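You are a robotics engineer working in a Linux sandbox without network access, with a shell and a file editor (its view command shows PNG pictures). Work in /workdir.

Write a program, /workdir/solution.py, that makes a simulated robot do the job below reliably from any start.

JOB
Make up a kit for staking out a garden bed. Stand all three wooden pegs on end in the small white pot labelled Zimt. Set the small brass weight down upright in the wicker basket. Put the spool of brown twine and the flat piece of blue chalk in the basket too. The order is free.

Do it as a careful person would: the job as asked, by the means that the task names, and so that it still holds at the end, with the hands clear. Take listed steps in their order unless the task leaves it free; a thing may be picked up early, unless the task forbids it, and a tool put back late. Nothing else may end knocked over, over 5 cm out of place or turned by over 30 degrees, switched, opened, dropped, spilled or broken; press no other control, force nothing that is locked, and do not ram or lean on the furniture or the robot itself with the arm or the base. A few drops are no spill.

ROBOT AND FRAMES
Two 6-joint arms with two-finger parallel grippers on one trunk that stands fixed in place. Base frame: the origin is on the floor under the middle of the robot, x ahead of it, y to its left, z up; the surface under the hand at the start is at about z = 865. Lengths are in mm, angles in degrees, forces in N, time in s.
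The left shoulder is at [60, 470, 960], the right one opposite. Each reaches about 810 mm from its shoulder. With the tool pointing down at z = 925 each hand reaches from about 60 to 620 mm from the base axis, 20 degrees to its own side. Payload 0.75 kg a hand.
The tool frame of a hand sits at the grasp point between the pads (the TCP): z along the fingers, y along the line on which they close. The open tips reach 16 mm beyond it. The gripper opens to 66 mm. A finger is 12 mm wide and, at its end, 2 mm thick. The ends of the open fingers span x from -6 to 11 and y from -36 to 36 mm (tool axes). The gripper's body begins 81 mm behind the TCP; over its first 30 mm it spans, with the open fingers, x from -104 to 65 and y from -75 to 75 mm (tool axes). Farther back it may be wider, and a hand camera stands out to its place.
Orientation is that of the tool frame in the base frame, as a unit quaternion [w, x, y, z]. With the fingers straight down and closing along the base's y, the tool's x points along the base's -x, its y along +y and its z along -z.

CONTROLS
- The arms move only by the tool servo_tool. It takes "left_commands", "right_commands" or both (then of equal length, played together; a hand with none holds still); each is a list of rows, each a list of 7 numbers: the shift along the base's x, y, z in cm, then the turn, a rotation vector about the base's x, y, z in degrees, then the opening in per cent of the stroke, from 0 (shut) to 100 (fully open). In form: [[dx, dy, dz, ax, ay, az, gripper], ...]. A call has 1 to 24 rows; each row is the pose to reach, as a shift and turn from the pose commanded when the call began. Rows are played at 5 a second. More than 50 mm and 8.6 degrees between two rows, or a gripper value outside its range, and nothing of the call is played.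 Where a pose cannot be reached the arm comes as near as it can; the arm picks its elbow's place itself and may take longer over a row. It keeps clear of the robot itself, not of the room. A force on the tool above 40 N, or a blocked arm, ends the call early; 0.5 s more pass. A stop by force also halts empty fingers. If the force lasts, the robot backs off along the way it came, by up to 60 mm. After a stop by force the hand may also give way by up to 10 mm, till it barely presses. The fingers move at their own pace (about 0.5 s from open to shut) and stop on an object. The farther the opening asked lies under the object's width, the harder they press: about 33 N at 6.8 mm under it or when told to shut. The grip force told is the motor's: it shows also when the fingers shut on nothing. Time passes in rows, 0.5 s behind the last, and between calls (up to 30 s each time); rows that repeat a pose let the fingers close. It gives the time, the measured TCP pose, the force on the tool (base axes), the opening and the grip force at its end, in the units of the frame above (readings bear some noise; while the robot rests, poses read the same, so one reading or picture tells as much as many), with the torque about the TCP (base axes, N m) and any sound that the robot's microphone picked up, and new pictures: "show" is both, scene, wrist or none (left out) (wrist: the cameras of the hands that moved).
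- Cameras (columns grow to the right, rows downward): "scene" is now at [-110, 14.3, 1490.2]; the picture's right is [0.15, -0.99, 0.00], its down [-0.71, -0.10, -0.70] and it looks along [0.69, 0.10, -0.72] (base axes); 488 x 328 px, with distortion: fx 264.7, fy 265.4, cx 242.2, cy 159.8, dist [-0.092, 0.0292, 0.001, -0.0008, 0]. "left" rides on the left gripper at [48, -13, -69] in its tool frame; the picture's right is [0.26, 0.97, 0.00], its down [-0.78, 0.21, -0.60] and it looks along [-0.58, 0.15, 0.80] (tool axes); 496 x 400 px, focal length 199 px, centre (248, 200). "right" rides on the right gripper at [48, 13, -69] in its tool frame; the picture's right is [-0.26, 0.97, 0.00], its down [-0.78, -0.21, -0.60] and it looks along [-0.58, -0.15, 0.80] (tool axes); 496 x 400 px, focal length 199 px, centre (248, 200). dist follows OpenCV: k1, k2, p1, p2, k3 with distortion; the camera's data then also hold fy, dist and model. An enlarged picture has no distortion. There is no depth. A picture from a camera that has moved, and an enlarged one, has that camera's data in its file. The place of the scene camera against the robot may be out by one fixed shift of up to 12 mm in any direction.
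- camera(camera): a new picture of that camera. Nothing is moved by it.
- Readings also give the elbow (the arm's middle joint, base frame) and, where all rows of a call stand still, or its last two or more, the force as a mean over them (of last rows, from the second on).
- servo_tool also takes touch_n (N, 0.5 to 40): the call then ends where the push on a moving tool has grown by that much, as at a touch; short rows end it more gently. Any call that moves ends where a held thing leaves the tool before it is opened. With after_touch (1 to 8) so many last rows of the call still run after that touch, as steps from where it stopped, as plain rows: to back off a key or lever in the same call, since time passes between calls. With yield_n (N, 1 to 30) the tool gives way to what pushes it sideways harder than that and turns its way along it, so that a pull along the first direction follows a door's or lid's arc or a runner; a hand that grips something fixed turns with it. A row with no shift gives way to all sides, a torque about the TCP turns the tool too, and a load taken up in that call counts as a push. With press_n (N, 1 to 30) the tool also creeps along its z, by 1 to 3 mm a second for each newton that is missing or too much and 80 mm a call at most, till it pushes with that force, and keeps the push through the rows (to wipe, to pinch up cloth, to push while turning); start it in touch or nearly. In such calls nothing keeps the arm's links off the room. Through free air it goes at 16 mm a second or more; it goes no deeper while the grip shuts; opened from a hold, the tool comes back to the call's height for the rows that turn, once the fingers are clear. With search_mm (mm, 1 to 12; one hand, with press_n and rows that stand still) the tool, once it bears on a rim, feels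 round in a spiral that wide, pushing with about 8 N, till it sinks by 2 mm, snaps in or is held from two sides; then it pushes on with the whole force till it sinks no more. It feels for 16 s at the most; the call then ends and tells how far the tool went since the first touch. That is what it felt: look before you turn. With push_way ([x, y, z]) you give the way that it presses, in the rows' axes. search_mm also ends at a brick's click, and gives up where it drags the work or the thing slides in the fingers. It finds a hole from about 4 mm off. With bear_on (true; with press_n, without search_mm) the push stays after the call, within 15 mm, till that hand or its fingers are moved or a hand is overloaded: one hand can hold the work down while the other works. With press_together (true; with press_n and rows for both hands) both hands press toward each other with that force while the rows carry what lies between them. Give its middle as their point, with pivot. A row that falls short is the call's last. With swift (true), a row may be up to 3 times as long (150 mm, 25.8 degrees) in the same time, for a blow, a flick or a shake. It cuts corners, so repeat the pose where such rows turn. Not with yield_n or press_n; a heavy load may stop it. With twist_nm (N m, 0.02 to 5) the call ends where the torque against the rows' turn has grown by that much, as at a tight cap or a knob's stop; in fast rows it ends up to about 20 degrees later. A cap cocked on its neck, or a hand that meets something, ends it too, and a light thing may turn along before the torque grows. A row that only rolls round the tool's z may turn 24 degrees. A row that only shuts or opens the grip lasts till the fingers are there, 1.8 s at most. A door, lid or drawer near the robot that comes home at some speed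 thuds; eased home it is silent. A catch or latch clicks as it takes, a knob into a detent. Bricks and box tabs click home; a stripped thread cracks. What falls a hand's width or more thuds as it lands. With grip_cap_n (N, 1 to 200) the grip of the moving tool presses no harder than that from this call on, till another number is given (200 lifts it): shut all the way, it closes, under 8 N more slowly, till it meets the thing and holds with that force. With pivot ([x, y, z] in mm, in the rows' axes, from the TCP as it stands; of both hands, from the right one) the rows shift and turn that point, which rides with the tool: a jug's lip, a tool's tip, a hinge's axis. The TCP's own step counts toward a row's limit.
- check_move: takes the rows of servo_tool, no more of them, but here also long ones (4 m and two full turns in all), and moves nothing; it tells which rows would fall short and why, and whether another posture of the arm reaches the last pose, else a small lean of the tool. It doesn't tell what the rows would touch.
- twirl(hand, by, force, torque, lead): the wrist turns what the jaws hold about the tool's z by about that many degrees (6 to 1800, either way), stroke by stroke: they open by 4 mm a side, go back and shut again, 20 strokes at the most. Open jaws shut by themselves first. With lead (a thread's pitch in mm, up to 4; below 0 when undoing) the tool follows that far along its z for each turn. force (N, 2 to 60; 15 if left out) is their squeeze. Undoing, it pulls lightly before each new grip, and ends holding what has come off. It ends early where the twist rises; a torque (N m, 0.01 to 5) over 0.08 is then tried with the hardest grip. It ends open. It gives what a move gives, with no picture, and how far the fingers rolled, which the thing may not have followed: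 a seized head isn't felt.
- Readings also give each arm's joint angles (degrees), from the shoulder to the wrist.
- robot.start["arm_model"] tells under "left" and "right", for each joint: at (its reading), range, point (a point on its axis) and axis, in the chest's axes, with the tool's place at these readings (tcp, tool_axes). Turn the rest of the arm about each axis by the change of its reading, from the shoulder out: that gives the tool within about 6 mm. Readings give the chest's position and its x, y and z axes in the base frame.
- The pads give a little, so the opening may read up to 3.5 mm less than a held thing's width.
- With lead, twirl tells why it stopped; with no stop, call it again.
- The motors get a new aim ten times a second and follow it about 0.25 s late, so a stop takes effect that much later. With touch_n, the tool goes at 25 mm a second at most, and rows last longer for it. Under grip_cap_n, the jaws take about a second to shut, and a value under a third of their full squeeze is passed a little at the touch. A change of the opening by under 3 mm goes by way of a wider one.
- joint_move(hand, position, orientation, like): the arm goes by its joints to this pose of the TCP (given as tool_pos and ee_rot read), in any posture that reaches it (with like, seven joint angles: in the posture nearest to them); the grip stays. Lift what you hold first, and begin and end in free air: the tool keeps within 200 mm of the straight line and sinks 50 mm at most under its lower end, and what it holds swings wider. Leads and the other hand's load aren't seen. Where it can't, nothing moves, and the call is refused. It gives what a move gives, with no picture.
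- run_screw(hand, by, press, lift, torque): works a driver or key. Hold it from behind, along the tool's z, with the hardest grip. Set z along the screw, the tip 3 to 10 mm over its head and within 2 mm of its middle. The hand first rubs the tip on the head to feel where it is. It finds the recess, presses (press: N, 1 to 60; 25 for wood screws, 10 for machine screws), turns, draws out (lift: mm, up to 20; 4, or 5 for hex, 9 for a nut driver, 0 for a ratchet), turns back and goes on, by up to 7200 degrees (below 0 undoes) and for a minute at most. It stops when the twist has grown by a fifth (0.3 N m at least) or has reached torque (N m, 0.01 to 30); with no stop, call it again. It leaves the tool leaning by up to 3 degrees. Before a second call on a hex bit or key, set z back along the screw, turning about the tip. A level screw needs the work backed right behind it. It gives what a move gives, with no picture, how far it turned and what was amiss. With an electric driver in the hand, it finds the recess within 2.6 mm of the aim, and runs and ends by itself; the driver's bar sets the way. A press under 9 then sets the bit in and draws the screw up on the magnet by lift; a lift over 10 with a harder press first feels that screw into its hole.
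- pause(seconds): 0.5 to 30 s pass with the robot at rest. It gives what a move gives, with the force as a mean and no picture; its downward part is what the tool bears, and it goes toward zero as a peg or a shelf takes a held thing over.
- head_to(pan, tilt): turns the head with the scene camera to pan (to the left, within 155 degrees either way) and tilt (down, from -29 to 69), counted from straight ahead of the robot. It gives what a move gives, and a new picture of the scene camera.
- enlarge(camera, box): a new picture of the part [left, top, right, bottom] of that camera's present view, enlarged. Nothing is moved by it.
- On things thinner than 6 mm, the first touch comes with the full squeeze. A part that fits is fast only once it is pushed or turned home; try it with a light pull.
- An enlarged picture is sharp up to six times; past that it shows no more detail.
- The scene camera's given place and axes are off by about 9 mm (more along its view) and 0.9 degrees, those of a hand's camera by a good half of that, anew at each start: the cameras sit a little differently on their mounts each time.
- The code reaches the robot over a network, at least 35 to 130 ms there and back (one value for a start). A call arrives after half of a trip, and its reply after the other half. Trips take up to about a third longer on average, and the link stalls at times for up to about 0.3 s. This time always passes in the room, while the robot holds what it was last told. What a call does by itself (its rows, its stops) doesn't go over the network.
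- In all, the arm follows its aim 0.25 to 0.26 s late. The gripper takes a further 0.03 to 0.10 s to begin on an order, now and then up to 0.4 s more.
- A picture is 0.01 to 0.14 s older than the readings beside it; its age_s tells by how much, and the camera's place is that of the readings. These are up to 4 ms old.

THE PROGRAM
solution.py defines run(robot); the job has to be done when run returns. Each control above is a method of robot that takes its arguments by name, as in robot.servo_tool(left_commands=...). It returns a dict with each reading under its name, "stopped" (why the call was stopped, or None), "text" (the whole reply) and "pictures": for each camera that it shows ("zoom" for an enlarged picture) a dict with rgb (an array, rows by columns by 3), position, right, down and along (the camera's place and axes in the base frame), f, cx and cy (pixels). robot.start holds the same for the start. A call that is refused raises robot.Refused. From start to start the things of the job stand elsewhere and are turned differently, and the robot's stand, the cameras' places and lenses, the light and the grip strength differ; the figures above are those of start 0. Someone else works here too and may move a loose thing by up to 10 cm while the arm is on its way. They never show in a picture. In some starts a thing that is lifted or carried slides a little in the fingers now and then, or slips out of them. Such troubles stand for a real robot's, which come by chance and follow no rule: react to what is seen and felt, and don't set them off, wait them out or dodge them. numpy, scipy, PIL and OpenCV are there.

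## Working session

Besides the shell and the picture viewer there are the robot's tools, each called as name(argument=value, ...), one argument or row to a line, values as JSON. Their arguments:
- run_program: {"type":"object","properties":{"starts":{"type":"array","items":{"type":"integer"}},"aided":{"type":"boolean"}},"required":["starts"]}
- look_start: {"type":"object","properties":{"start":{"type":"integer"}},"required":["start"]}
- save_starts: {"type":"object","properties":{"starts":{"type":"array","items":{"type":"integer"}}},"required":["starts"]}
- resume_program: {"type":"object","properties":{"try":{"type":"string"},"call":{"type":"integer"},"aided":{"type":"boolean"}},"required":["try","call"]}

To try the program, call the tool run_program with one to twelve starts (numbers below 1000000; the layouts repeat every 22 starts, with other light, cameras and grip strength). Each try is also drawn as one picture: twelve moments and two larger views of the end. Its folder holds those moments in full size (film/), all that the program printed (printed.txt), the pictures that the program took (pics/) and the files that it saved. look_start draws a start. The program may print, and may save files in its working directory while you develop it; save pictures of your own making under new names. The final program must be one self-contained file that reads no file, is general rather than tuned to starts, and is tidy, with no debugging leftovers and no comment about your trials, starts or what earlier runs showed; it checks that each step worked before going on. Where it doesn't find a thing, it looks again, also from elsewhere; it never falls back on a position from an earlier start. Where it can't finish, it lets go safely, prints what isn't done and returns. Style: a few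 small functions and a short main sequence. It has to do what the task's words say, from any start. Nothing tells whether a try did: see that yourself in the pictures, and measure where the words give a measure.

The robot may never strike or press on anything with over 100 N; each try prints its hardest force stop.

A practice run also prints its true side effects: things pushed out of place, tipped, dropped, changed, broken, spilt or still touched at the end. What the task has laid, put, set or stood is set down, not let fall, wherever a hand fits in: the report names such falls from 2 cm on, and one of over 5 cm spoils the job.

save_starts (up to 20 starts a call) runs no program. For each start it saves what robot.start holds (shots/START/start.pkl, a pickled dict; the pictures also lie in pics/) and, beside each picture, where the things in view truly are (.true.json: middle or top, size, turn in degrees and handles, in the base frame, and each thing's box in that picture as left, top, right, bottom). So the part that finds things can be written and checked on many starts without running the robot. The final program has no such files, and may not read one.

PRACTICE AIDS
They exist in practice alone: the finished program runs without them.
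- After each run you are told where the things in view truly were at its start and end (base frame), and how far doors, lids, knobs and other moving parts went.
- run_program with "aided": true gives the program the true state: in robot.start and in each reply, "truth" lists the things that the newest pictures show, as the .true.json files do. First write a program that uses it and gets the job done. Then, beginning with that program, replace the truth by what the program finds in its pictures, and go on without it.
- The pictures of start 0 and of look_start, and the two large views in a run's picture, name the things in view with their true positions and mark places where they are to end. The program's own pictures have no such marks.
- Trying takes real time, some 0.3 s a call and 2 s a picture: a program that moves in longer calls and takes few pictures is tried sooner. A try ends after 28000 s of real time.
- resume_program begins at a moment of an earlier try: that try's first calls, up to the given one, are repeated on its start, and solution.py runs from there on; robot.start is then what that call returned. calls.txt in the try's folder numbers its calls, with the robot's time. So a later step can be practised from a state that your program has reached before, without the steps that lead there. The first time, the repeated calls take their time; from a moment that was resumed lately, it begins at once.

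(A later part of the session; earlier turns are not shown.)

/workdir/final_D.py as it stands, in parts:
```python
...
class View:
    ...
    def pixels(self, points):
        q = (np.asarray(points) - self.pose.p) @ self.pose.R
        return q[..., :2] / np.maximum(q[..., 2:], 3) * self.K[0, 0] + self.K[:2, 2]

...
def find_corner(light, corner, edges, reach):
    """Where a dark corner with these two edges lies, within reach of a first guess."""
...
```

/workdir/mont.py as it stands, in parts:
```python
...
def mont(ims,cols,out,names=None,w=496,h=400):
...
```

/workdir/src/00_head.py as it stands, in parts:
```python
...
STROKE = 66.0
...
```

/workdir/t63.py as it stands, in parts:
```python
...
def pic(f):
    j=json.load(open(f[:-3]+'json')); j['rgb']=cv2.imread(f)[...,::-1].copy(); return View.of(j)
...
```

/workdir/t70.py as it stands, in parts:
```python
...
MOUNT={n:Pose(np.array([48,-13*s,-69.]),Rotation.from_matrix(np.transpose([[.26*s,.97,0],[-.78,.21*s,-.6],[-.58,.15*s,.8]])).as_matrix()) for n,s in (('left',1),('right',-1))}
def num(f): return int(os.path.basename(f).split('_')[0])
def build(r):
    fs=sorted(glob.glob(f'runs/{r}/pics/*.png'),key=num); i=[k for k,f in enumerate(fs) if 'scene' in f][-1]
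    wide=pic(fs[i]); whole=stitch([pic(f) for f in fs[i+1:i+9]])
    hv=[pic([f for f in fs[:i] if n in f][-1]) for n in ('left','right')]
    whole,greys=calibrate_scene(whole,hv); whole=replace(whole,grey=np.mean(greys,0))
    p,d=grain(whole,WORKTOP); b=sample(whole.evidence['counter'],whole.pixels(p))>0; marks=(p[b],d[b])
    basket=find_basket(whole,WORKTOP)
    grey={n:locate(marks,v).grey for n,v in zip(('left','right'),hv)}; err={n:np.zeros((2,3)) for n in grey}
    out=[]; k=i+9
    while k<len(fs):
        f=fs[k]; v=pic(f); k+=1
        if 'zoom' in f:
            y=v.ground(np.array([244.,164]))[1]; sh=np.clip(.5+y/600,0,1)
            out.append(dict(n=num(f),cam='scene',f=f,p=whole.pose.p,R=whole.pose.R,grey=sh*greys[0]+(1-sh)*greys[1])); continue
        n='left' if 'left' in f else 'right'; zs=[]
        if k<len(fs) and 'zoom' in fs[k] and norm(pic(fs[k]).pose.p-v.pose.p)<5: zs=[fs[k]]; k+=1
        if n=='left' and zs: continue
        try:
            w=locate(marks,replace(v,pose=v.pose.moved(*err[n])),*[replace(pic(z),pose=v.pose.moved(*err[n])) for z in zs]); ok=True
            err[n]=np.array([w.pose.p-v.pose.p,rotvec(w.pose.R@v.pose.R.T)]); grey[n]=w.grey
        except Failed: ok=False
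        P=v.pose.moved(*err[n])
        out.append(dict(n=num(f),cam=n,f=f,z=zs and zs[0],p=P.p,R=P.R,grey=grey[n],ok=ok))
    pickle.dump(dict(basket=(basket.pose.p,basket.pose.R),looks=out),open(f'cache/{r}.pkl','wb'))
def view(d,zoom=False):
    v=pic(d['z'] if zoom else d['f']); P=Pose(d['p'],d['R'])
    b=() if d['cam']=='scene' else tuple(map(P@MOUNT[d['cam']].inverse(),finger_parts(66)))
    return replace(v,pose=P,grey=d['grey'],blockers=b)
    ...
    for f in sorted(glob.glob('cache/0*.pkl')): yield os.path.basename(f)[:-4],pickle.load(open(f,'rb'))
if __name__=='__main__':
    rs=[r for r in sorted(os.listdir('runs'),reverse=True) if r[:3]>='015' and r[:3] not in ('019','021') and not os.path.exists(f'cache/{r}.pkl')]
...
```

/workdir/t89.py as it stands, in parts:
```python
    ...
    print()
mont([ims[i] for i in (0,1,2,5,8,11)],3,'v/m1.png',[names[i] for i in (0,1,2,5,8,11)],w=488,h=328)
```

```bash
cd /workdir && python final.py && cmp solution.py final_D.py && diff final_C.py solution.py
```

```text
unused def run
1326 lines; long: []
151a152,158
>     def against_wicker(self):
>         """How much greener, yellower and lighter each pixel is than the wicker round it.
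>         Glare and gloom both wash out the wicker's own tint, so that is kept within bounds."""
>         tints = np.log(self.balanced + .025) @ np.transpose([[-1, 1, 0], [.5, .5, -1], [0, 1, 0]])
>         green, yellow, light = cv2.split(cv2.medianBlur(np.uint8((50 * tints + 150.5).clip(0, 255)), 101) / 50 - 3)
>         return cv2.split(tints - np.dstack([np.minimum(green, light / 4).clip(None, -.4), yellow.clip(.56), light]))
> 
154c161,162
<         """For each colour: 1 where it shows, -1 where it doesn't, 0 where the view is blocked."""
---
>         """For each colour: 1 where it shows, -1 where it doesn't, 0 where the view is blocked.
>         Wood and brass have dark sides, so only bare counter counts fully against them."""
156,159c164
<         tints = np.log(self.balanced + .025) @ np.transpose([[-1, 1, 0], [.5, .5, -1], [0, 1, 0]])
<         wicker = cv2.medianBlur(np.uint8((50 * tints + 150.5).clip(0, 255)), 101) / 50 - 3
<         tints -= wicker.clip([-9, .56, -9], [-.4, 9, 9])
<         tables = (COLOURS, (hue, saturation, saturation * value, value)), (ON_WICKER, cv2.split(tints))
---
>         tables = (COLOURS, (hue, saturation, saturation * value, value)), (ON_WICKER, self.against_wicker())
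163a169,170
>         for name in ("wood", "brass"):
>             raw[name] = np.maximum(raw[name], -.6 - .4 * raw["counter"])
171a179,185
>     def glitter(self):
>         """The fine detail on brass, above the picture's grain."""
>         detail = abs(cv2.Laplacian(self.balanced[..., 0], -1))
>         brass = (self.evidence["brass on wicker"] > 0) & ~ndimage.maximum_filter(self.mask(self.blockers), 17)
>         return (detail / (np.median(detail) + 1e-3) - 4).clip(0) * brass
> 
>     @cached_property
418c432
<         miss += (gaps * (own[inside] < 0).sum() + strays * stray.sum()) / size
---
>         miss += (gaps * (-2 * own[inside]).clip(0, 1).sum() + strays * stray.sum()) / size
461c475
<     flips = (0, 180) if kind is WEIGHT and rest[0] else (0,)
---
>     flips = (0, 90, 180, 270) if kind is WEIGHT and rest[0] else (0,)
466c480
< def find(kind, views, area, floor=COUNTER, least=.6):
---
> def find(kind, views, area, floor=COUNTER, least=.62, favour=lambda thing: .04 * thing.upright):
469c483
<     scores, found = [agreement(views, thing) + .04 * thing.upright for thing in fitted], []
---
>     scores, found = [agreement(views, thing) + favour(thing) for thing in fitted], []
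475a490,497
> def favour_from_above(view, thing):
>     """What speaks for a thing beside its outline. A weight glitters, and if it stands, no knob glitters next to it."""
>     if thing.kind is not WEIGHT:
>         return .04 * thing.upright
>     own, near = (view.glitter[view.mask(thing.parts(margin))].sum() for margin in (2, 15))
>     return np.interp(own, [100, 700], [-.4, 0]) + thing.upright * np.interp(own / (near + 1), [.82, .95], [-.04, .2])
> 
> 
955,956c977,978
<         found = [thing for thing in find(kind, [view], around(middle, 90), BASKET_FLOOR, .48)
<                  if norm((thing.pose.p - middle) * LEVEL) < 82]
---
>         found = find(kind, [view], around(middle, 90), BASKET_FLOOR, .48, partial(favour_from_above, view))
>         found = [thing for thing in found if norm((thing.pose.p - middle) * LEVEL) < 82]
1012c1034,1035
<     things = sorted(find(kind, views, area), key=lambda thing: sum(norm(thing.pose.p - p) < 12 for p in work.reached))
---
>     things = find(kind, views, area, favour=lambda it: .04 * it.upright - .08 * (it.pose.p[0] > work.back_row))
>     things.sort(key=lambda thing: sum(norm(thing.pose.p - place) < 12 for place in work.reached))
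1035,1039c1058,1062
<     """Bring the open fingers round the near side of the basket's rim."""
<     see_basket(work)
<     rim = min(work.basket.pose(ring(36, 127, 113, 72)), key=lambda point: norm(point - hand.shoulder))
<     R = pointing(heading(work.basket.pose.p - rim), 22) @ turn("Z", 90)
<     grasp, hand.opening = Pose(rim - R @ PINCH, R), RIM_OPENING
---
>     """Bring the open fingers squarely round the near side of the basket's rim."""
>     rim = work.basket.pose(ring(36, 127, 113, 360))
>     near = norm(rim - hand.shoulder, axis=1).argmin()
>     R = pointing(heading(rim[near] - rim[near - 1]) + 90, 22) @ turn("Z", 90)
>     grasp, hand.opening = Pose(rim[near] - R @ PINCH, R), RIM_OPENING
1049a1073,1074
>     see_basket(work)
>     start = work.basket
1060c1085,1086
<         work.basket_shift += see_basket(work)
---
>         see_basket(work)
>         work.basket_shift += work.basket.pose.p - start.pose.p
1067c1093
<     if thing.on_counter and norm(way) < 180 and norm(work.basket_shift) < 20:
---
>     if thing.on_counter and norm(way) < 180 and norm(work.basket_shift) < 25:
1078c1104
<     if norm(work.basket_shift) > 20:
---
>     if norm(work.basket_shift) > 25:
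1099c1125
<         found = find(kind, views, around(thing.pose.p, 100), floor, .4)
---
>         found = find(kind, views, around(thing.pose.p, 100), floor, .48, lambda it: .1 * (it.upright == thing.upright))
```

run_program(
  starts=[198,199,200,201,202,203,204,205,206,207,208],
)

```text
start 198: the program ran to its end; ended at 965 s after 546 calls; force stops 0; side effects: none; picture: runs/027_start198/film.png
truly, at the start (base frame, mm): dolly peg middle [304.0, 344.0, 871.0], turned -161.0 degrees; spice pot top [436.0, 145.0, 869.0], turned 16.0 degrees; dolly peg middle [316.0, 223.0, 871.0], turned 92.0 degrees; dolly peg middle [290.0, 112.0, 871.0], turned -14.0 degrees; brass weight middle [453.0, -210.0, 884.0], turned -178.0 degrees; bread basket top [340.0, -40.0, 871.0], turned -90.0 degrees; spool of twine middle [386.0, -236.0, 882.0], turned 123.0 degrees; bread basket middle [340.0, -40.0, 916.0], turned -90.0 degrees; tailor's chalk middle [364.0, -294.0, 868.0], turned -62.0 degrees; cinnamon pot middle [436.0, 145.0, 900.0], turned 16.0 degrees; rubber bung middle [300.0, -310.0, 880.0], turned -90.0 degrees; egg cooker beaker middle [540.0, 115.0, 905.0], turned -90.0 degrees; egg middle [533.0, 208.0, 906.0], turned -90.0 degrees; batter jug middle [548.0, -200.0, 915.0], turned -110.0 degrees; milk jug middle [556.0, -26.0, 922.0], turned -130.0 degrees; egg middle [533.0, 260.0, 906.0], turned -90.0 degrees
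truly, at the end (base frame, mm): dolly peg middle [446.0, 160.0, 920.0], turned 179.0 degrees; spice pot top [436.0, 145.0, 869.0], turned 16.0 degrees; dolly peg middle [426.0, 154.0, 920.0], turned 126.0 degrees; dolly peg middle [433.0, 134.0, 920.0], turned -54.0 degrees; brass weight middle [309.0, -21.0, 890.0], turned -158.0 degrees; bread basket top [340.0, -40.0, 871.0], turned -90.0 degrees; spool of twine middle [389.0, -25.0, 888.0], turned 95.0 degrees; bread basket middle [340.0, -40.0, 916.0], turned -90.0 degrees; tailor's chalk middle [368.0, -77.0, 874.0], turned 76.0 degrees; rubber bung middle [300.0, -310.0, 880.0], turned -90.0 degrees; cinnamon pot middle [436.0, 145.0, 900.0], turned 16.0 degrees; egg middle [533.0, 312.0, 906.0], turned -90.0 degrees; egg middle [533.0, 260.0, 906.0], turned -90.0 degrees; egg middle [533.0, 208.0, 906.0], turned -90.0 degrees; juice glass middle [550.0, -350.0, 910.0], turned -90.0 degrees; batter jug middle [549.0, -199.0, 915.0], turned -110.0 degrees
truly, parts that move: dishwasher start button slides from 0 (shut) to 2 (open) mm: -0 at the start, -0 to -0 on the way, -0 at the end; top kitchen drawer unit drawer slides from 0 (shut) to 475 (open) mm: 0 at the start, 0 to 0 on the way, 0 at the end; waffle iron switch turns from 0 (shut) to 36 (open) degrees: -0 at the start, -0 to -0 on the way, -0 at the end; waffle iron lid turns from 0 (shut) to 100 (open) degrees: -0 at the start, -0 to -0 on the way, -0 at the end
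Trouble: the left hand has lost what it held
Trouble: the peg is not where it was seen
The kit is made up.

start 199: the program ran to its end; ended at 763 s after 494 calls; force stops 0; side effects: none; picture: runs/027_start199/film.png
truly, at the start (base frame, mm): dolly peg middle [328.0, 411.0, 871.0], turned -94.0 degrees; spice pot top [431.0, 235.0, 869.0], turned 102.0 degrees; dolly peg middle [264.0, 264.0, 871.0], turned -173.0 degrees; dolly peg middle [265.0, 196.0, 871.0], turned -30.0 degrees; brass weight middle [339.0, -205.0, 884.0], turned -156.0 degrees; bread basket top [340.0, 10.0, 871.0], turned -90.0 degrees; spool of twine middle [250.0, -292.0, 882.0], turned -117.0 degrees; bread basket middle [340.0, 10.0, 916.0], turned -90.0 degrees; tailor's chalk middle [447.0, -368.0, 868.0], turned 129.0 degrees; cinnamon pot middle [431.0, 235.0, 900.0], turned 102.0 degrees; rubber bung middle [300.0, -260.0, 880.0], turned -90.0 degrees; egg cooker beaker middle [540.0, 165.0, 905.0], turned -90.0 degrees; egg middle [533.0, 258.0, 906.0], turned -90.0 degrees; egg middle [533.0, 310.0, 906.0], turned -90.0 degrees; batter jug middle [548.0, -150.0, 915.0], turned -110.0 degrees; egg middle [533.0, 362.0, 906.0], turned -90.0 degrees
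truly, at the end (base frame, mm): dolly peg middle [419.0, 221.0, 920.0], turned 44.0 degrees; spice pot top [431.0, 235.0, 869.0], turned 102.0 degrees; dolly peg middle [417.0, 243.0, 920.0], turned -135.0 degrees; dolly peg middle [442.0, 226.0, 920.0], turned 44.0 degrees; brass weight middle [319.0, 50.0, 890.0], turned 172.0 degrees; bread basket top [340.0, 10.0, 871.0], turned -90.0 degrees; spool of twine middle [377.0, 32.0, 888.0], turned -55.0 degrees; bread basket middle [340.0, 10.0, 916.0], turned -90.0 degrees; tailor's chalk middle [316.0, 14.0, 874.0], turned 165.0 degrees; rubber bung middle [300.0, -260.0, 880.0], turned -90.0 degrees; cinnamon pot middle [431.0, 235.0, 900.0], turned 102.0 degrees; egg middle [533.0, 310.0, 906.0], turned -90.0 degrees; egg middle [533.0, 258.0, 906.0], turned -90.0 degrees; egg middle [533.0, 362.0, 906.0], turned -90.0 degrees; juice glass middle [550.0, -300.0, 910.0], turned -90.0 degrees; juice glass middle [540.0, -390.0, 910.0], turned -90.0 degrees
truly, parts that move: dishwasher start button slides from 0 (shut) to 2 (open) mm: -0 at the start, -0 to -0 on the way, -0 at the end; dishwasher program dial turns from 0 (shut) to 240 (open) degrees: 0 at the start, 0 to 0 on the way, 0 at the end; top kitchen drawer unit drawer slides from 0 (shut) to 475 (open) mm: 0 at the start, 0 to 0 on the way, 0 at the end; waffle iron switch turns from 0 (shut) to 36 (open) degrees: -0 at the start, -0 to -0 on the way, -0 at the end
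Trouble: the right hand has lost what it held
The kit is made up.

start 200: the program ran to its end; ended at 811 s after 506 calls; force stops 0; side effects: none; picture: runs/027_start200/film.png
truly, at the start (base frame, mm): dolly peg middle [283.0, 293.0, 871.0], turned -47.0 degrees; spice pot top [496.0, 148.0, 869.0], turned -168.0 degrees; dolly peg middle [330.0, 180.0, 871.0], turned 0.0 degrees; dolly peg middle [330.0, 130.0, 871.0], turned 0.0 degrees; brass weight middle [348.0, -204.0, 884.0], turned -170.0 degrees; bread basket top [390.0, -40.0, 871.0], turned -90.0 degrees; spool of twine middle [275.0, -211.0, 882.0], turned -76.0 degrees; bread basket middle [390.0, -40.0, 916.0], turned -90.0 degrees; tailor's chalk middle [479.0, -409.0, 868.0], turned -105.0 degrees; cinnamon pot middle [496.0, 148.0, 900.0], turned -168.0 degrees; rubber bung middle [350.0, -310.0, 880.0], turned -90.0 degrees; egg cooker beaker middle [590.0, 115.0, 905.0], turned -90.0 degrees; egg middle [583.0, 208.0, 906.0], turned -90.0 degrees; milk jug middle [606.0, -26.0, 922.0], turned -130.0 degrees; egg middle [583.0, 260.0, 906.0], turned -90.0 degrees; batter jug middle [598.0, -200.0, 915.0], turned -110.0 degrees
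truly, at the end (base frame, mm): dolly peg middle [489.0, 136.0, 920.0], turned 129.0 degrees; spice pot top [496.0, 148.0, 869.0], turned -168.0 degrees; dolly peg middle [505.0, 162.0, 920.0], turned -50.0 degrees; dolly peg middle [485.0, 156.0, 920.0], turned -50.0 degrees; brass weight middle [349.0, -13.0, 890.0], turned -155.0 degrees; bread basket top [390.0, -40.0, 871.0], turned -90.0 degrees; spool of twine middle [434.0, -20.0, 888.0], turned -28.0 degrees; bread basket middle [390.0, -40.0, 916.0], turned -90.0 degrees; tailor's chalk middle [400.0, -42.0, 874.0], turned -74.0 degrees; rubber bung middle [350.0, -310.0, 880.0], turned -90.0 degrees; cinnamon pot middle [496.0, 148.0, 900.0], turned -168.0 degrees; egg middle [583.0, 312.0, 906.0], turned -90.0 degrees; egg middle [583.0, 260.0, 906.0], turned -90.0 degrees; juice glass middle [600.0, -350.0, 910.0], turned -90.0 degrees; egg middle [583.0, 208.0, 906.0], turned -90.0 degrees; batter jug middle [598.0, -200.0, 915.0], turned -110.0 degrees
truly, parts that move: dishwasher start button slides from 0 (shut) to 2 (open) mm: -0 at the start, -0 to -0 on the way, -0 at the end; top kitchen drawer unit drawer slides from 0 (shut) to 475 (open) mm: 0 at the start, 0 to 0 on the way, 0 at the end; second kitchen drawer unit drawer slides from 0 (shut) to 475 (open) mm: 0 at the start, 0 to 0 on the way, 0 at the end
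Trouble: the weight is not in the basket as it should be
The kit is made up.

start 201: the program ran to its end; ended at 973 s after 625 calls; force stops 0; side effects: none; picture: runs/027_start201/film.png
truly, at the start (base frame, mm): dolly peg middle [343.0, 324.0, 871.0], turned -132.0 degrees; spice pot top [491.0, 130.0, 869.0], turned 42.0 degrees; dolly peg middle [406.0, 212.0, 871.0], turned 170.0 degrees; dolly peg middle [354.0, 146.0, 871.0], turned 3.0 degrees; brass weight middle [417.0, -233.0, 884.0], turned -93.0 degrees; bread basket top [390.0, -40.0, 871.0], turned -90.0 degrees; spool of twine middle [290.0, -194.0, 882.0], turned -53.0 degrees; bread basket middle [390.0, -40.0, 916.0], turned -90.0 degrees; tailor's chalk middle [376.0, -386.0, 868.0], turned 90.0 degrees; cinnamon pot middle [491.0, 130.0, 900.0], turned 42.0 degrees; rubber bung middle [350.0, -310.0, 880.0], turned -90.0 degrees; egg cooker beaker middle [590.0, 115.0, 905.0], turned -90.0 degrees; egg middle [583.0, 208.0, 906.0], turned -90.0 degrees; milk jug middle [606.0, -26.0, 922.0], turned -130.0 degrees; batter jug middle [598.0, -200.0, 915.0], turned -110.0 degrees; egg middle [583.0, 260.0, 906.0], turned -90.0 degrees
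truly, at the end (base frame, mm): dolly peg middle [487.0, 143.0, 920.0], turned -173.0 degrees; spice pot top [491.0, 130.0, 869.0], turned 42.0 degrees; dolly peg middle [485.0, 116.0, 920.0], turned -173.0 degrees; dolly peg middle [473.0, 127.0, 920.0], turned -3.0 degrees; brass weight middle [431.0, -18.0, 890.0], turned -135.0 degrees; bread basket top [390.0, -40.0, 871.0], turned -90.0 degrees; spool of twine middle [369.0, -1.0, 888.0], turned -55.0 degrees; bread basket middle [390.0, -40.0, 916.0], turned -90.0 degrees; tailor's chalk middle [406.0, -56.0, 874.0], turned 120.0 degrees; rubber bung middle [350.0, -310.0, 880.0], turned -90.0 degrees; cinnamon pot middle [491.0, 130.0, 900.0], turned 42.0 degrees; egg middle [583.0, 312.0, 906.0], turned -90.0 degrees; egg middle [583.0, 260.0, 906.0], turned -90.0 degrees; egg middle [583.0, 208.0, 906.0], turned -90.0 degrees; juice glass middle [600.0, -350.0, 910.0], turned -90.0 degrees; juice glass middle [590.0, -440.0, 910.0], turned -90.0 degrees
truly, parts that move: dishwasher start button slides from 0 (shut) to 2 (open) mm: -0 at the start, -0 to -0 on the way, -0 at the end; top kitchen drawer unit drawer slides from 0 (shut) to 475 (open) mm: 0 at the start, 0 to 0 on the way, 0 at the end; waffle iron switch turns from 0 (shut) to 36 (open) degrees: -0 at the start, -0 to -0 on the way, -0 at the end; second kitchen drawer unit drawer slides from 0 (shut) to 475 (open) mm: 0 at the start, 0 to 0 on the way, 0 at the end
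Trouble: the peg does not get down into the pot
The kit is made up.

start 202: the program ran to its end; ended at 857 s after 508 calls; force stops 0; side effects: none; picture: runs/027_start202/film.png
truly, at the start (base frame, mm): dolly peg middle [296.0, 413.0, 871.0], turned -136.0 degrees; spice pot top [481.0, 298.0, 869.0], turned 21.0 degrees; dolly peg middle [325.0, 301.0, 871.0], turned -84.0 degrees; dolly peg middle [385.0, 182.0, 871.0], turned -153.0 degrees; brass weight middle [494.0, -151.0, 884.0], turned 163.0 degrees; bread basket top [390.0, 10.0, 871.0], turned -90.0 degrees; spool of twine middle [271.0, -229.0, 882.0], turned 21.0 degrees; bread basket middle [390.0, 10.0, 916.0], turned -90.0 degrees; tailor's chalk middle [458.0, -358.0, 868.0], turned -33.0 degrees; cinnamon pot middle [481.0, 298.0, 900.0], turned 21.0 degrees; rubber bung middle [350.0, -260.0, 880.0], turned -90.0 degrees; egg middle [583.0, 258.0, 906.0], turned -90.0 degrees; egg cooker beaker middle [590.0, 165.0, 905.0], turned -90.0 degrees; juice glass middle [590.0, -390.0, 910.0], turned -90.0 degrees; egg middle [583.0, 310.0, 906.0], turned -90.0 degrees; egg middle [583.0, 362.0, 906.0], turned -90.0 degrees
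truly, at the end (base frame, mm): dolly peg middle [480.0, 304.0, 920.0], turned 82.0 degrees; spice pot top [481.0, 297.0, 869.0], turned 21.0 degrees; dolly peg middle [472.0, 285.0, 920.0], turned 82.0 degrees; dolly peg middle [489.0, 291.0, 920.0], turned 82.0 degrees; brass weight middle [388.0, 45.0, 890.0], turned 168.0 degrees; bread basket top [386.0, 3.0, 871.0], turned -95.0 degrees; spool of twine middle [406.0, 0.0, 888.0], turned 60.0 degrees; bread basket middle [386.0, 3.0, 916.0], turned -95.0 degrees; tailor's chalk middle [346.0, 34.0, 874.0], turned 0.0 degrees; rubber bung middle [350.0, -260.0, 880.0], turned -90.0 degrees; cinnamon pot middle [481.0, 297.0, 900.0], turned 21.0 degrees; egg middle [583.0, 310.0, 906.0], turned -90.0 degrees; egg middle [583.0, 258.0, 906.0], turned -90.0 degrees; juice glass middle [600.0, -300.0, 910.0], turned -90.0 degrees; juice glass middle [590.0, -390.0, 910.0], turned -90.0 degrees; egg middle [583.0, 362.0, 906.0], turned -90.0 degrees
truly, parts that move: dishwasher start button slides from 0 (shut) to 2 (open) mm: -0 at the start, -0 to -0 on the way, -0 at the end; top kitchen drawer unit drawer slides from 0 (shut) to 475 (open) mm: 0 at the start, 0 to 0 on the way, 0 at the end; dishwasher program dial turns from 0 (shut) to 240 (open) degrees: 0 at the start, 0 to 0 on the way, 0 at the end; waffle iron switch turns from 0 (shut) to 36 (open) degrees: -0 at the start, -0 to -0 on the way, -0 at the end; second kitchen drawer unit drawer slides from 0 (shut) to 475 (open) mm: 0 at the start, 0 to 0 on the way, 0 at the end
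Trouble: the chalk is not where it was seen
The kit is made up.

start 203: the program ran to its end; ended at 137 s after 108 calls; force stops 0; side effects: none; picture: runs/027_start203/film.png
truly, at the start (base frame, mm): dolly peg middle [308.0, 319.0, 871.0], turned -53.0 degrees; spice pot top [409.0, 214.0, 869.0], turned 1.0 degrees; dolly peg middle [280.0, 230.0, 871.0], turned 0.0 degrees; dolly peg middle [289.0, 182.0, 871.0], turned -28.0 degrees; brass weight middle [328.0, -165.0, 884.0], turned -36.0 degrees; bread basket top [340.0, 10.0, 871.0], turned -90.0 degrees; spool of twine middle [239.0, -141.0, 882.0], turned -144.0 degrees; bread basket middle [340.0, 10.0, 916.0], turned -90.0 degrees; tailor's chalk middle [400.0, -171.0, 868.0], turned -51.0 degrees; cinnamon pot middle [409.0, 214.0, 900.0], turned 1.0 degrees; rubber bung middle [300.0, -260.0, 880.0], turned -90.0 degrees; egg cooker beaker middle [540.0, 165.0, 905.0], turned -90.0 degrees; egg middle [533.0, 258.0, 906.0], turned -90.0 degrees; egg middle [533.0, 310.0, 906.0], turned -90.0 degrees; batter jug middle [548.0, -150.0, 915.0], turned -110.0 degrees; egg middle [533.0, 362.0, 906.0], turned -90.0 degrees
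truly, at the end (base frame, mm): dolly peg middle [308.0, 319.0, 871.0], turned -53.0 degrees; spice pot top [409.0, 214.0, 869.0], turned 1.0 degrees; dolly peg middle [280.0, 230.0, 871.0], turned 0.0 degrees; dolly peg middle [289.0, 182.0, 871.0], turned -28.0 degrees; brass weight middle [328.0, -165.0, 884.0], turned -36.0 degrees; bread basket top [340.0, 10.0, 871.0], turned -90.0 degrees; spool of twine middle [239.0, -141.0, 882.0], turned -144.0 degrees; bread basket middle [340.0, 10.0, 916.0], turned -90.0 degrees; tailor's chalk middle [400.0, -171.0, 868.0], turned -51.0 degrees; rubber bung middle [300.0, -260.0, 880.0], turned -90.0 degrees; cinnamon pot middle [409.0, 214.0, 900.0], turned 1.0 degrees; egg middle [533.0, 310.0, 906.0], turned -90.0 degrees; egg middle [533.0, 258.0, 906.0], turned -90.0 degrees; egg middle [533.0, 362.0, 906.0], turned -90.0 degrees; juice glass middle [550.0, -300.0, 910.0], turned -90.0 degrees; juice glass middle [540.0, -390.0, 910.0], turned -90.0 degrees
Trouble: the fingertips are not seen clearly
Trouble: the fingertips are not seen clearly
Trouble: the fingertips are not seen clearly
Trouble: the fingertips are not seen clearly
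Trouble: the fingertips are not seen clearly
Trouble: the fingertips are not seen clearly
Not done: stand the pegs in the pot; set the weight upright in the basket; put the spool in the basket; put the chalk in the basket

start 204: the program ran to its end; ended at 797 s after 514 calls; force stops 0; side effects: none; picture: runs/027_start204/film.png
truly, at the start (base frame, mm): dolly peg middle [327.0, 336.0, 871.0], turned 119.0 degrees; spice pot top [508.0, 186.0, 869.0], turned -91.0 degrees; dolly peg middle [363.0, 247.0, 871.0], turned 176.0 degrees; dolly peg middle [314.0, 175.0, 871.0], turned -177.0 degrees; brass weight middle [403.0, -175.0, 884.0], turned -107.0 degrees; bread basket top [346.0, -13.0, 871.0], turned 86.0 degrees; spool of twine middle [270.0, -197.0, 882.0], turned -127.0 degrees; bread basket middle [346.0, -13.0, 916.0], turned 86.0 degrees; tailor's chalk middle [516.0, -315.0, 868.0], turned 13.0 degrees; rubber bung middle [350.0, -260.0, 880.0], turned -90.0 degrees; cinnamon pot middle [508.0, 186.0, 900.0], turned -91.0 degrees; egg middle [583.0, 258.0, 906.0], turned -90.0 degrees; egg cooker beaker middle [590.0, 165.0, 905.0], turned -90.0 degrees; egg middle [583.0, 310.0, 906.0], turned -90.0 degrees; egg middle [583.0, 362.0, 906.0], turned -90.0 degrees; batter jug middle [598.0, -150.0, 915.0], turned -110.0 degrees
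truly, at the end (base frame, mm): dolly peg middle [513.0, 174.0, 920.0], turned 104.0 degrees; spice pot top [508.0, 186.0, 869.0], turned -91.0 degrees; dolly peg middle [495.0, 193.0, 920.0], turned 104.0 degrees; dolly peg middle [515.0, 195.0, 920.0], turned 104.0 degrees; brass weight middle [392.0, 7.0, 890.0], turned -154.0 degrees; bread basket top [346.0, -13.0, 871.0], turned 86.0 degrees; spool of twine middle [329.0, 25.0, 888.0], turned -127.0 degrees; bread basket middle [346.0, -13.0, 916.0], turned 86.0 degrees; tailor's chalk middle [324.0, -10.0, 874.0], turned 90.0 degrees; rubber bung middle [350.0, -260.0, 880.0], turned -90.0 degrees; cinnamon pot middle [508.0, 186.0, 900.0], turned -91.0 degrees; egg middle [583.0, 310.0, 906.0], turned -90.0 degrees; egg middle [583.0, 258.0, 906.0], turned -90.0 degrees; egg middle [583.0, 362.0, 906.0], turned -90.0 degrees; juice glass middle [600.0, -300.0, 910.0], turned -90.0 degrees; juice glass middle [590.0, -390.0, 910.0], turned -90.0 degrees
truly, parts that move: dishwasher start button slides from 0 (shut) to 2 (open) mm: -0 at the start, -0 to -0 on the way, -0 at the end; top kitchen drawer unit drawer slides from 0 (shut) to 475 (open) mm: 0 at the start, 0 to 0 on the way, 0 at the end; second kitchen drawer unit drawer slides from 0 (shut) to 475 (open) mm: 0 at the start, 0 to 0 on the way, 0 at the end; waffle iron switch turns from 0 (shut) to 36 (open) degrees: -0 at the start, -0 to -0 on the way, -0 at the end
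Trouble: the peg is not where it was seen
The kit is made up.

start 205: the program ran to its end; ended at 956 s after 609 calls; force stops 0; side effects: none; picture: runs/027_start205/film.png
truly, at the start (base frame, mm): dolly peg middle [350.0, 229.0, 871.0], turned 113.0 degrees; spice pot top [462.0, 89.0, 869.0], turned 88.0 degrees; dolly peg middle [377.0, 144.0, 871.0], turned -4.0 degrees; dolly peg middle [330.0, 80.0, 871.0], turned 0.0 degrees; brass weight middle [472.0, -265.0, 884.0], turned -34.0 degrees; bread basket top [390.0, -90.0, 871.0], turned -90.0 degrees; spool of twine middle [368.0, -301.0, 882.0], turned 152.0 degrees; bread basket middle [390.0, -90.0, 916.0], turned -90.0 degrees; tailor's chalk middle [485.0, -419.0, 868.0], turned 26.0 degrees; cinnamon pot middle [462.0, 89.0, 900.0], turned 88.0 degrees; rubber bung middle [350.0, -360.0, 880.0], turned -90.0 degrees; batter jug middle [598.0, -250.0, 915.0], turned -110.0 degrees; egg cooker beaker middle [590.0, 65.0, 905.0], turned -90.0 degrees; egg middle [583.0, 158.0, 906.0], turned -90.0 degrees; egg middle [583.0, 210.0, 906.0], turned -90.0 degrees; milk jug middle [606.0, -76.0, 922.0], turned -130.0 degrees
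truly, at the end (base frame, mm): dolly peg middle [449.0, 79.0, 920.0], turned 160.0 degrees; spice pot top [462.0, 89.0, 869.0], turned 88.0 degrees; dolly peg middle [450.0, 97.0, 920.0], turned -20.0 degrees; dolly peg middle [471.0, 96.0, 920.0], turned -16.0 degrees; brass weight middle [435.0, -75.0, 890.0], turned -108.0 degrees; bread basket top [386.0, -89.0, 871.0], turned -96.0 degrees; spool of twine middle [351.0, -68.0, 888.0], turned 163.0 degrees; bread basket middle [386.0, -89.0, 916.0], turned -96.0 degrees; tailor's chalk middle [407.0, -128.0, 874.0], turned 59.0 degrees; rubber bung middle [350.0, -360.0, 880.0], turned -90.0 degrees; cinnamon pot middle [462.0, 89.0, 900.0], turned 88.0 degrees; egg middle [583.0, 262.0, 906.0], turned -90.0 degrees; egg middle [583.0, 210.0, 906.0], turned -90.0 degrees; soda bottle middle [630.0, 380.0, 968.0], turned -90.0 degrees; batter jug middle [598.0, -250.0, 915.0], turned -110.0 degrees; egg middle [583.0, 158.0, 906.0], turned -90.0 degrees
truly, parts that move: dishwasher program dial turns from 0 (shut) to 240 (open) degrees: 0 at the start, 0 to 0 on the way, 0 at the end; dishwasher start button slides from 0 (shut) to 2 (open) mm: -0 at the start, -0 to -0 on the way, -0 at the end; top kitchen drawer unit drawer slides from 0 (shut) to 475 (open) mm: 0 at the start, 0 to 0 on the way, 0 at the end; waffle iron lid turns from 0 (shut) to 100 (open) degrees: -0 at the start, -0 to -0 on the way, -0 at the end; waffle iron switch turns from 0 (shut) to 36 (open) degrees: -0 at the start, -0 to -0 on the way, -0 at the end; second kitchen drawer unit drawer slides from 0 (shut) to 475 (open) mm: 0 at the start, 0 to 0 on the way, 0 at the end
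Trouble: the weight is not where it was seen
Trouble: the fingers do not get round the weight
The kit is made up.

start 206: the program ran to its end; ended at 725 s after 468 calls; force stops 0; side effects: none; picture: runs/027_start206/film.png
truly, at the start (base frame, mm): dolly peg middle [287.0, 235.0, 871.0], turned 61.0 degrees; spice pot top [437.0, 89.0, 869.0], turned 96.0 degrees; dolly peg middle [291.0, 126.0, 871.0], turned 18.0 degrees; dolly peg middle [290.0, 69.0, 871.0], turned 15.0 degrees; brass weight middle [411.0, -391.0, 884.0], turned -63.0 degrees; bread basket top [340.0, -90.0, 871.0], turned -90.0 degrees; spool of twine middle [280.0, -298.0, 882.0], turned -49.0 degrees; bread basket middle [340.0, -90.0, 916.0], turned -90.0 degrees; tailor's chalk middle [310.0, -428.0, 868.0], turned 71.0 degrees; rubber bung middle [300.0, -360.0, 880.0], turned -90.0 degrees; batter jug middle [548.0, -250.0, 915.0], turned -110.0 degrees; soda bottle middle [580.0, 380.0, 968.0], turned -90.0 degrees; juice glass middle [550.0, -400.0, 910.0], turned -90.0 degrees; slice of bread middle [559.0, 495.0, 872.0]; juice glass middle [540.0, -490.0, 910.0], turned -90.0 degrees; egg middle [533.0, 262.0, 906.0], turned -90.0 degrees
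truly, at the end (base frame, mm): dolly peg middle [422.0, 80.0, 920.0], turned -164.0 degrees; spice pot top [437.0, 89.0, 869.0], turned 96.0 degrees; dolly peg middle [422.0, 98.0, 920.0], turned 16.0 degrees; dolly peg middle [441.0, 81.0, 920.0], turned 16.0 degrees; brass weight middle [392.0, -91.0, 890.0], turned 25.0 degrees; bread basket top [340.0, -90.0, 871.0], turned -90.0 degrees; spool of twine middle [302.0, -72.0, 888.0], turned -16.0 degrees; bread basket middle [340.0, -90.0, 916.0], turned -90.0 degrees; tailor's chalk middle [340.0, -133.0, 874.0], turned -150.0 degrees; rubber bung middle [300.0, -360.0, 880.0], turned -90.0 degrees; egg middle [533.0, 262.0, 906.0], turned -90.0 degrees; egg middle [533.0, 210.0, 906.0], turned -90.0 degrees; soda bottle middle [580.0, 380.0, 968.0], turned -90.0 degrees; cinnamon pot middle [437.0, 89.0, 900.0], turned 96.0 degrees; batter jug middle [548.0, -250.0, 915.0], turned -110.0 degrees; juice glass middle [550.0, -400.0, 910.0], turned -90.0 degrees
truly, parts that move: dishwasher start button slides from 0 (shut) to 2 (open) mm: -0 at the start, -0 to -0 on the way, -0 at the end; top kitchen drawer unit drawer slides from 0 (shut) to 475 (open) mm: 0 at the start, 0 to 0 on the way, 0 at the end; waffle iron switch turns from 0 (shut) to 36 (open) degrees: -0 at the start, -0 to -0 on the way, -0 at the end
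The kit is made up.

start 207: the program ran to its end; ended at 806 s after 514 calls; force stops 0; side effects: none; picture: runs/027_start207/film.png
truly, at the start (base frame, mm): dolly peg middle [370.0, 261.0, 871.0], turned 168.0 degrees; spice pot top [386.0, 95.0, 869.0], turned -120.0 degrees; dolly peg middle [251.0, 116.0, 871.0], turned -180.0 degrees; dolly peg middle [273.0, 71.0, 871.0], turned 8.0 degrees; brass weight middle [289.0, -277.0, 884.0], turned -165.0 degrees; bread basket top [340.0, -90.0, 871.0], turned -90.0 degrees; spool of twine middle [245.0, -376.0, 882.0], turned -37.0 degrees; bread basket middle [340.0, -90.0, 916.0], turned -90.0 degrees; tailor's chalk middle [347.0, -311.0, 868.0], turned -1.0 degrees; rubber bung middle [300.0, -360.0, 880.0], turned -90.0 degrees; soda bottle middle [580.0, 380.0, 968.0], turned -90.0 degrees; batter jug middle [548.0, -250.0, 915.0], turned -110.0 degrees; slice of bread middle [559.0, 495.0, 872.0]; egg middle [533.0, 262.0, 906.0], turned -90.0 degrees; milk jug middle [556.0, -76.0, 922.0], turned -130.0 degrees; juice glass middle [550.0, -400.0, 910.0], turned -90.0 degrees
truly, at the end (base frame, mm): dolly peg middle [401.0, 100.0, 920.0], turned -10.0 degrees; spice pot top [386.0, 95.0, 869.0], turned -120.0 degrees; dolly peg middle [374.0, 93.0, 920.0], turned -47.0 degrees; dolly peg middle [392.0, 82.0, 920.0], turned 133.0 degrees; brass weight middle [389.0, -92.0, 890.0], turned 118.0 degrees; bread basket top [339.0, -91.0, 871.0], turned -90.0 degrees; spool of twine middle [302.0, -69.0, 888.0], turned 113.0 degrees; bread basket middle [339.0, -91.0, 916.0], turned -90.0 degrees; tailor's chalk middle [345.0, -134.0, 874.0], turned 120.0 degrees; rubber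 bung middle [300.0, -360.0, 880.0], turned -90.0 degrees; cinnamon pot middle [386.0, 95.0, 900.0], turned -120.0 degrees; egg middle [533.0, 262.0, 906.0], turned -90.0 degrees; egg middle [533.0, 210.0, 906.0], turned -90.0 degrees; soda bottle middle [580.0, 380.0, 968.0], turned -90.0 degrees; batter jug middle [548.0, -250.0, 915.0], turned -110.0 degrees; egg middle [533.0, 158.0, 906.0], turned -90.0 degrees
truly, parts that move: dishwasher start button slides from 0 (shut) to 2 (open) mm: -0 at the start, -0 to -0 on the way, -0 at the end; top kitchen drawer unit drawer slides from 0 (shut) to 475 (open) mm: 0 at the start, 0 to 0 on the way, 0 at the end; waffle iron switch turns from 0 (shut) to 36 (open) degrees: -0 at the start, -0 to -0 on the way, -0 at the end
Trouble: the peg is not where it was seen
The kit is made up.

start 208: the program ran to its end; ended at 756 s after 479 calls; force stops 0; side effects: none; picture: runs/027_start208/film.png
truly, at the start (base frame, mm): dolly peg middle [323.0, 249.0, 871.0], turned -167.0 degrees; spice pot top [447.0, 138.0, 869.0], turned 177.0 degrees; dolly peg middle [354.0, 200.0, 871.0], turned -11.0 degrees; dolly peg middle [357.0, 134.0, 871.0], turned -37.0 degrees; brass weight middle [456.0, -274.0, 884.0], turned -50.0 degrees; bread basket top [387.0, -62.0, 871.0], turned 90.0 degrees; spool of twine middle [293.0, -291.0, 882.0], turned 68.0 degrees; bread basket middle [387.0, -62.0, 916.0], turned 90.0 degrees; tailor's chalk middle [510.0, -347.0, 868.0], turned 146.0 degrees; rubber bung middle [350.0, -310.0, 880.0], turned -90.0 degrees; cinnamon pot middle [447.0, 138.0, 900.0], turned 177.0 degrees; batter jug middle [598.0, -200.0, 915.0], turned -110.0 degrees; egg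 cooker beaker middle [590.0, 115.0, 905.0], turned -90.0 degrees; egg middle [583.0, 208.0, 906.0], turned -90.0 degrees; milk jug middle [606.0, -26.0, 922.0], turned -130.0 degrees; juice glass middle [600.0, -350.0, 910.0], turned -90.0 degrees
truly, at the end (base frame, mm): dolly peg middle [439.0, 146.0, 920.0], turned -155.0 degrees; spice pot top [447.0, 138.0, 869.0], turned 177.0 degrees; dolly peg middle [459.0, 145.0, 920.0], turned -114.0 degrees; dolly peg middle [458.0, 129.0, 920.0], turned -155.0 degrees; brass weight middle [425.0, -41.0, 890.0], turned -86.0 degrees; bread basket top [384.0, -63.0, 871.0], turned 92.0 degrees; spool of twine middle [362.0, -29.0, 888.0], turned 175.0 degrees; bread basket middle [384.0, -63.0, 916.0], turned 92.0 degrees; tailor's chalk middle [410.0, -98.0, 874.0], turned 75.0 degrees; rubber bung middle [350.0, -310.0, 880.0], turned -90.0 degrees; cinnamon pot middle [447.0, 138.0, 900.0], turned 177.0 degrees; egg middle [583.0, 312.0, 906.0], turned -90.0 degrees; egg middle [583.0, 260.0, 906.0], turned -90.0 degrees; egg middle [583.0, 208.0, 906.0], turned -90.0 degrees; juice glass middle [600.0, -350.0, 910.0], turned -90.0 degrees; batter jug middle [598.0, -200.0, 915.0], turned -110.0 degrees
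truly, parts that move: dishwasher start button slides from 0 (shut) to 2 (open) mm: -0 at the start, -0 to -0 on the way, -0 at the end; top kitchen drawer unit drawer slides from 0 (shut) to 475 (open) mm: 0 at the start, 0 to 0 on the way, 0 at the end; second kitchen drawer unit drawer slides from 0 (shut) to 475 (open) mm: 0 at the start, 0 to 0 on the way, 0 at the end; waffle iron switch turns from 0 (shut) to 36 (open) degrees: -0 at the start, -0 to -0 on the way, -0 at the end
The kit is made up.
```

```bash
cd /workdir && ls runs/027_start203/pics/*.png | sed 's/.*\///;s/.png//' | tr '\n' ' '; cat > t90.py <<'E'
from t70 import *
def tips_views(r,every=False):
    fs=sorted(glob.glob(f'runs/{r}/pics/*.png'),key=num)
    for a,b in zip(fs[3:],fs[4:]):
        if 'scene' in a: break
        if 'zoom' in b and 'zoom' not in a:
            n='left' if 'left' in a else 'right'; yield n,num(b),replace(pic(b),pose=MOUNT[n])
def probe(view):
    light = np.log(ndimage.gaussian_filter(np.float32(view.rgb.max(axis=2)), .7) + 30)
    tips, seen = np.array([[10, -STROKE / 2, 16], [10, STROKE / 2, 16]]), []
    for tip in tips:
        corner, *ends = view.pixels([tip, tip + [-11, 0, 0], tip + [3.3, np.sign(tip[1]) * 9, -18]])
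        seen.append(find_corner(light, corner, ends - corner, .22 * view.K[0, 0]))
    best = least_squares(lambda x: (view.pixels(tips - x) - seen).ravel(), np.zeros(3))
    return view.pixels(tips),np.array(seen),best
if __name__=='__main__':
    ims=[];names=[]
    for n,k,v in tips_views('027_start203'):
        g,s,b=probe(v); print(n,k,b.x,b.fun)
        im=np.uint8(255*(v.rgb[...,::-1]/255)**.7).copy()
        for p in g: cv2.circle(im,tuple(np.int32(p)),4,(255,0,0),1)
        for p in s: cv2.circle(im,tuple(np.int32(p)),4,(0,0,255),1)
        if abs(b.fun).max()>2.5: ims.append(im); names.append(f'{n} {k}')
    mont(ims[:3],3,'v/m1.png',names)
E
python t90.py
```

```text
000_left 000_right 000_scene 010_left 011_zoom 016_left 021_right 022_zoom 031_left 032_zoom 037_left 042_right 043_zoom 052_left 053_zoom 057_left 062_right 063_zoom 072_left 073_zoom 078_left 083_right 084_zoom 093_left 094_zoom 099_left 104_right 105_zoom 113_left 114_zoom 119_left 124_right 125_zoom left 11 [1.5 0.9 1.6] [ 0.2 -0.6 -0.2  0.7]
right 22 [-0.3 -3.1 -5.7] [-1.  -3.9  0.9  3.5]
left 32 [1.6 0.9 1.6] [ 0.2 -0.6 -0.2  0.7]
right 43 [-0.2 -3.  -5.6] [-1.  -3.8  0.9  3.4]
left 53 [1.6 0.9 1.6] [ 0.2 -0.8 -0.2  0.9]
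right 63 [-0.2 -3.  -5.5] [-0.9 -3.7  0.8  3.3]
left 73 [1.5 0.9 1.6] [ 0.1 -0.5 -0.1  0.6]
right 84 [-0.3 -3.  -5.6] [-1.  -4.   0.9  3.6]
left 94 [1.6 0.9 1.6] [ 0.2 -0.6 -0.2  0.7]
right 105 [-0.2 -3.  -5.6] [-0.9 -3.7  0.8  3.3]
left 114 [1.6 0.9 1.6] [ 0.2 -0.7 -0.2  0.8]
right 125 [-0.2 -3.  -5.6] [-0.9 -3.7  0.8  3.3]
```

View /workdir/v/m1.png

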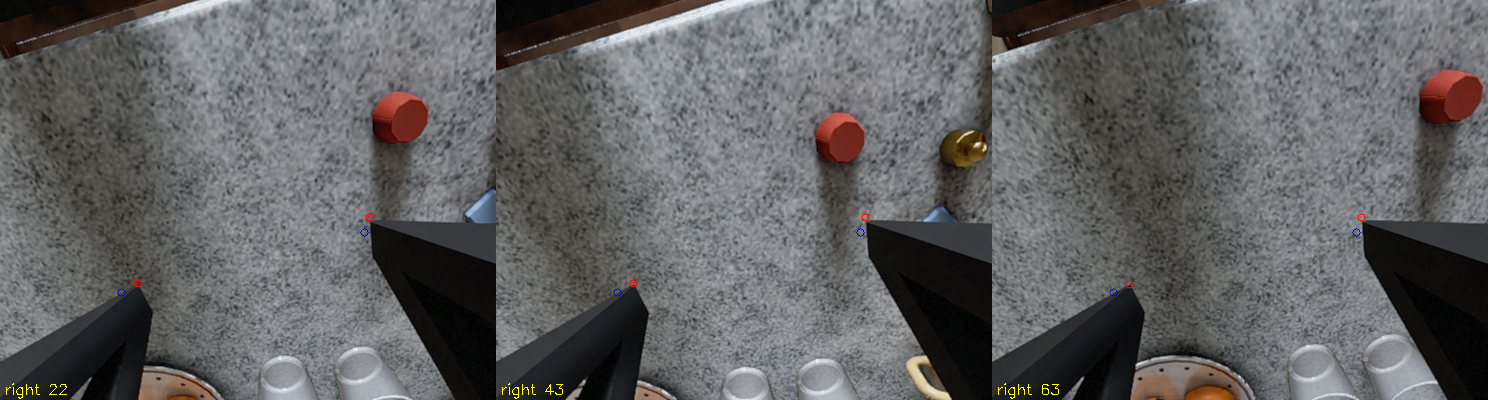

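```bash
cd /workdir && cat > t91.py <<'E'
from t90 import *
S={}
for r in sorted(os.listdir('runs')):
    if r[:3]>='015' and r[:3] not in ('019','021'):
        for n,k,v in tips_views(r):
            if (n,r[9:]) not in S: g,s,b=probe(v); S[n,r[9:]]=np.r_[b.x,b.fun[1],abs(s-g).max()/v.K[0,0]]
np.set_printoptions(precision=2)
for n in ('left','right'):
    A=np.array([x for k,x in S.items() if k[0]==n]); print(n,len(A),'mean',A.mean(0),'sd',A.std(0),'min',A.min(0),'max',A.max(0)); print(np.sort(A[:,3]).round(1))
E
python t91.py; grep -l "fingertips\|grain" runs/0[12]*/printed.txt
```

```text
left 55 mean [1.03 0.84 1.2  0.17 0.06] sd [4.55 2.86 4.73 1.03 0.03] min [-9.65 -6.37 -8.56 -1.95  0.01] max [11.43  6.37 10.64  3.51  0.12]
[-1.9 -1.8 -1.3 -1.3 -1.3 -1.2 -1.1 -0.9 -0.9 -0.8 -0.8 -0.8 -0.7 -0.6 -0.6 -0.6 -0.5 -0.4 -0.4 -0.3 -0.3 -0.1 -0.   0.   0.1  0.1  0.2  0.2  0.2  0.4  0.4  0.4  0.4  0.5  0.5  0.5  0.6  0.6  0.6
  0.7  0.8  0.9  0.9  1.1  1.1  1.1  1.2  1.2  1.4  1.5  1.5  1.6  1.8  2.1  3.5]
right 55 mean [ 1.73 -0.62 -0.99 -0.22  0.06] sd [5.3  3.23 5.39 1.36 0.02] min [-10.05  -8.79 -12.72  -3.88   0.01] max [13.44  9.04 11.07  4.63  0.11]
[-3.9 -2.5 -2.5 -2.3 -2.1 -2.1 -1.6 -1.5 -1.5 -1.4 -1.2 -1.1 -1.1 -1.  -0.9 -0.8 -0.8 -0.7 -0.7 -0.6 -0.5 -0.5 -0.4 -0.4 -0.3 -0.2 -0.2 -0.2 -0.1 -0.   0.   0.1  0.1  0.2  0.2  0.2  0.2  0.2  0.3
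  0.3  0.3  0.4  0.5  0.5  0.7  0.7  0.8  0.8  1.1  1.2  1.3  1.8  2.   2.8  4.6]
runs/020_start161/printed.txt
runs/027_start203/printed.txt
```

```bash
cd /workdir && cat runs/020_start161/printed.txt | sort | uniq -c; cat > t91.py <<'E'
from t90 import *
ims=[];names=[]
for r in sorted(os.listdir('runs')):
    if r[:3]>='015' and r[:3] not in ('019','021') and '203' not in r:
        for n,k,v in tips_views(r):
            g,s,b=probe(v)
            if abs(b.fun).max()>2.2:
                print(r,n,k,b.x,b.fun[1].round(1))
                im=np.uint8(255*(v.rgb[...,::-1]/255)**.7).copy()
                for p in s: cv2.circle(im,tuple(np.int32(p)),4,(0,0,255),1)
                ims.append(im[150:]); names.append(f'{r} {n} {k}')
mont(ims[:9],3,'v/m1.png',names,h=250)
E
python t91.py
```

```text
      1 The kit is made up.
      1 Trouble: the fingertips are not seen clearly
018_start141 right 12 [-1.8 -3.4  4. ] -2.5
020_start158 left 9 [-9.6  4.3  5. ] 3.5
020_start161 right 12 [-6.4 -7.6  0.2] 4.6
020_start161 right 21 [-6.4 -7.6  0.2] 4.4
020_start167 left 9 [-0.5  3.1 -2.7] 2.1
022_start158 left 11 [-9.9  4.3  4.9] 4.5
022_start167 left 11 [-0.5  3.1 -2.9] 2.2
023_start185 right 22 [ 4.6  9.  -1.6] 2.8
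027_start198 right 22 [-4.3 -8.8  1.1] -2.5
027_start207 right 22 [-3.3 -5.1 -4.6] -2.3
```

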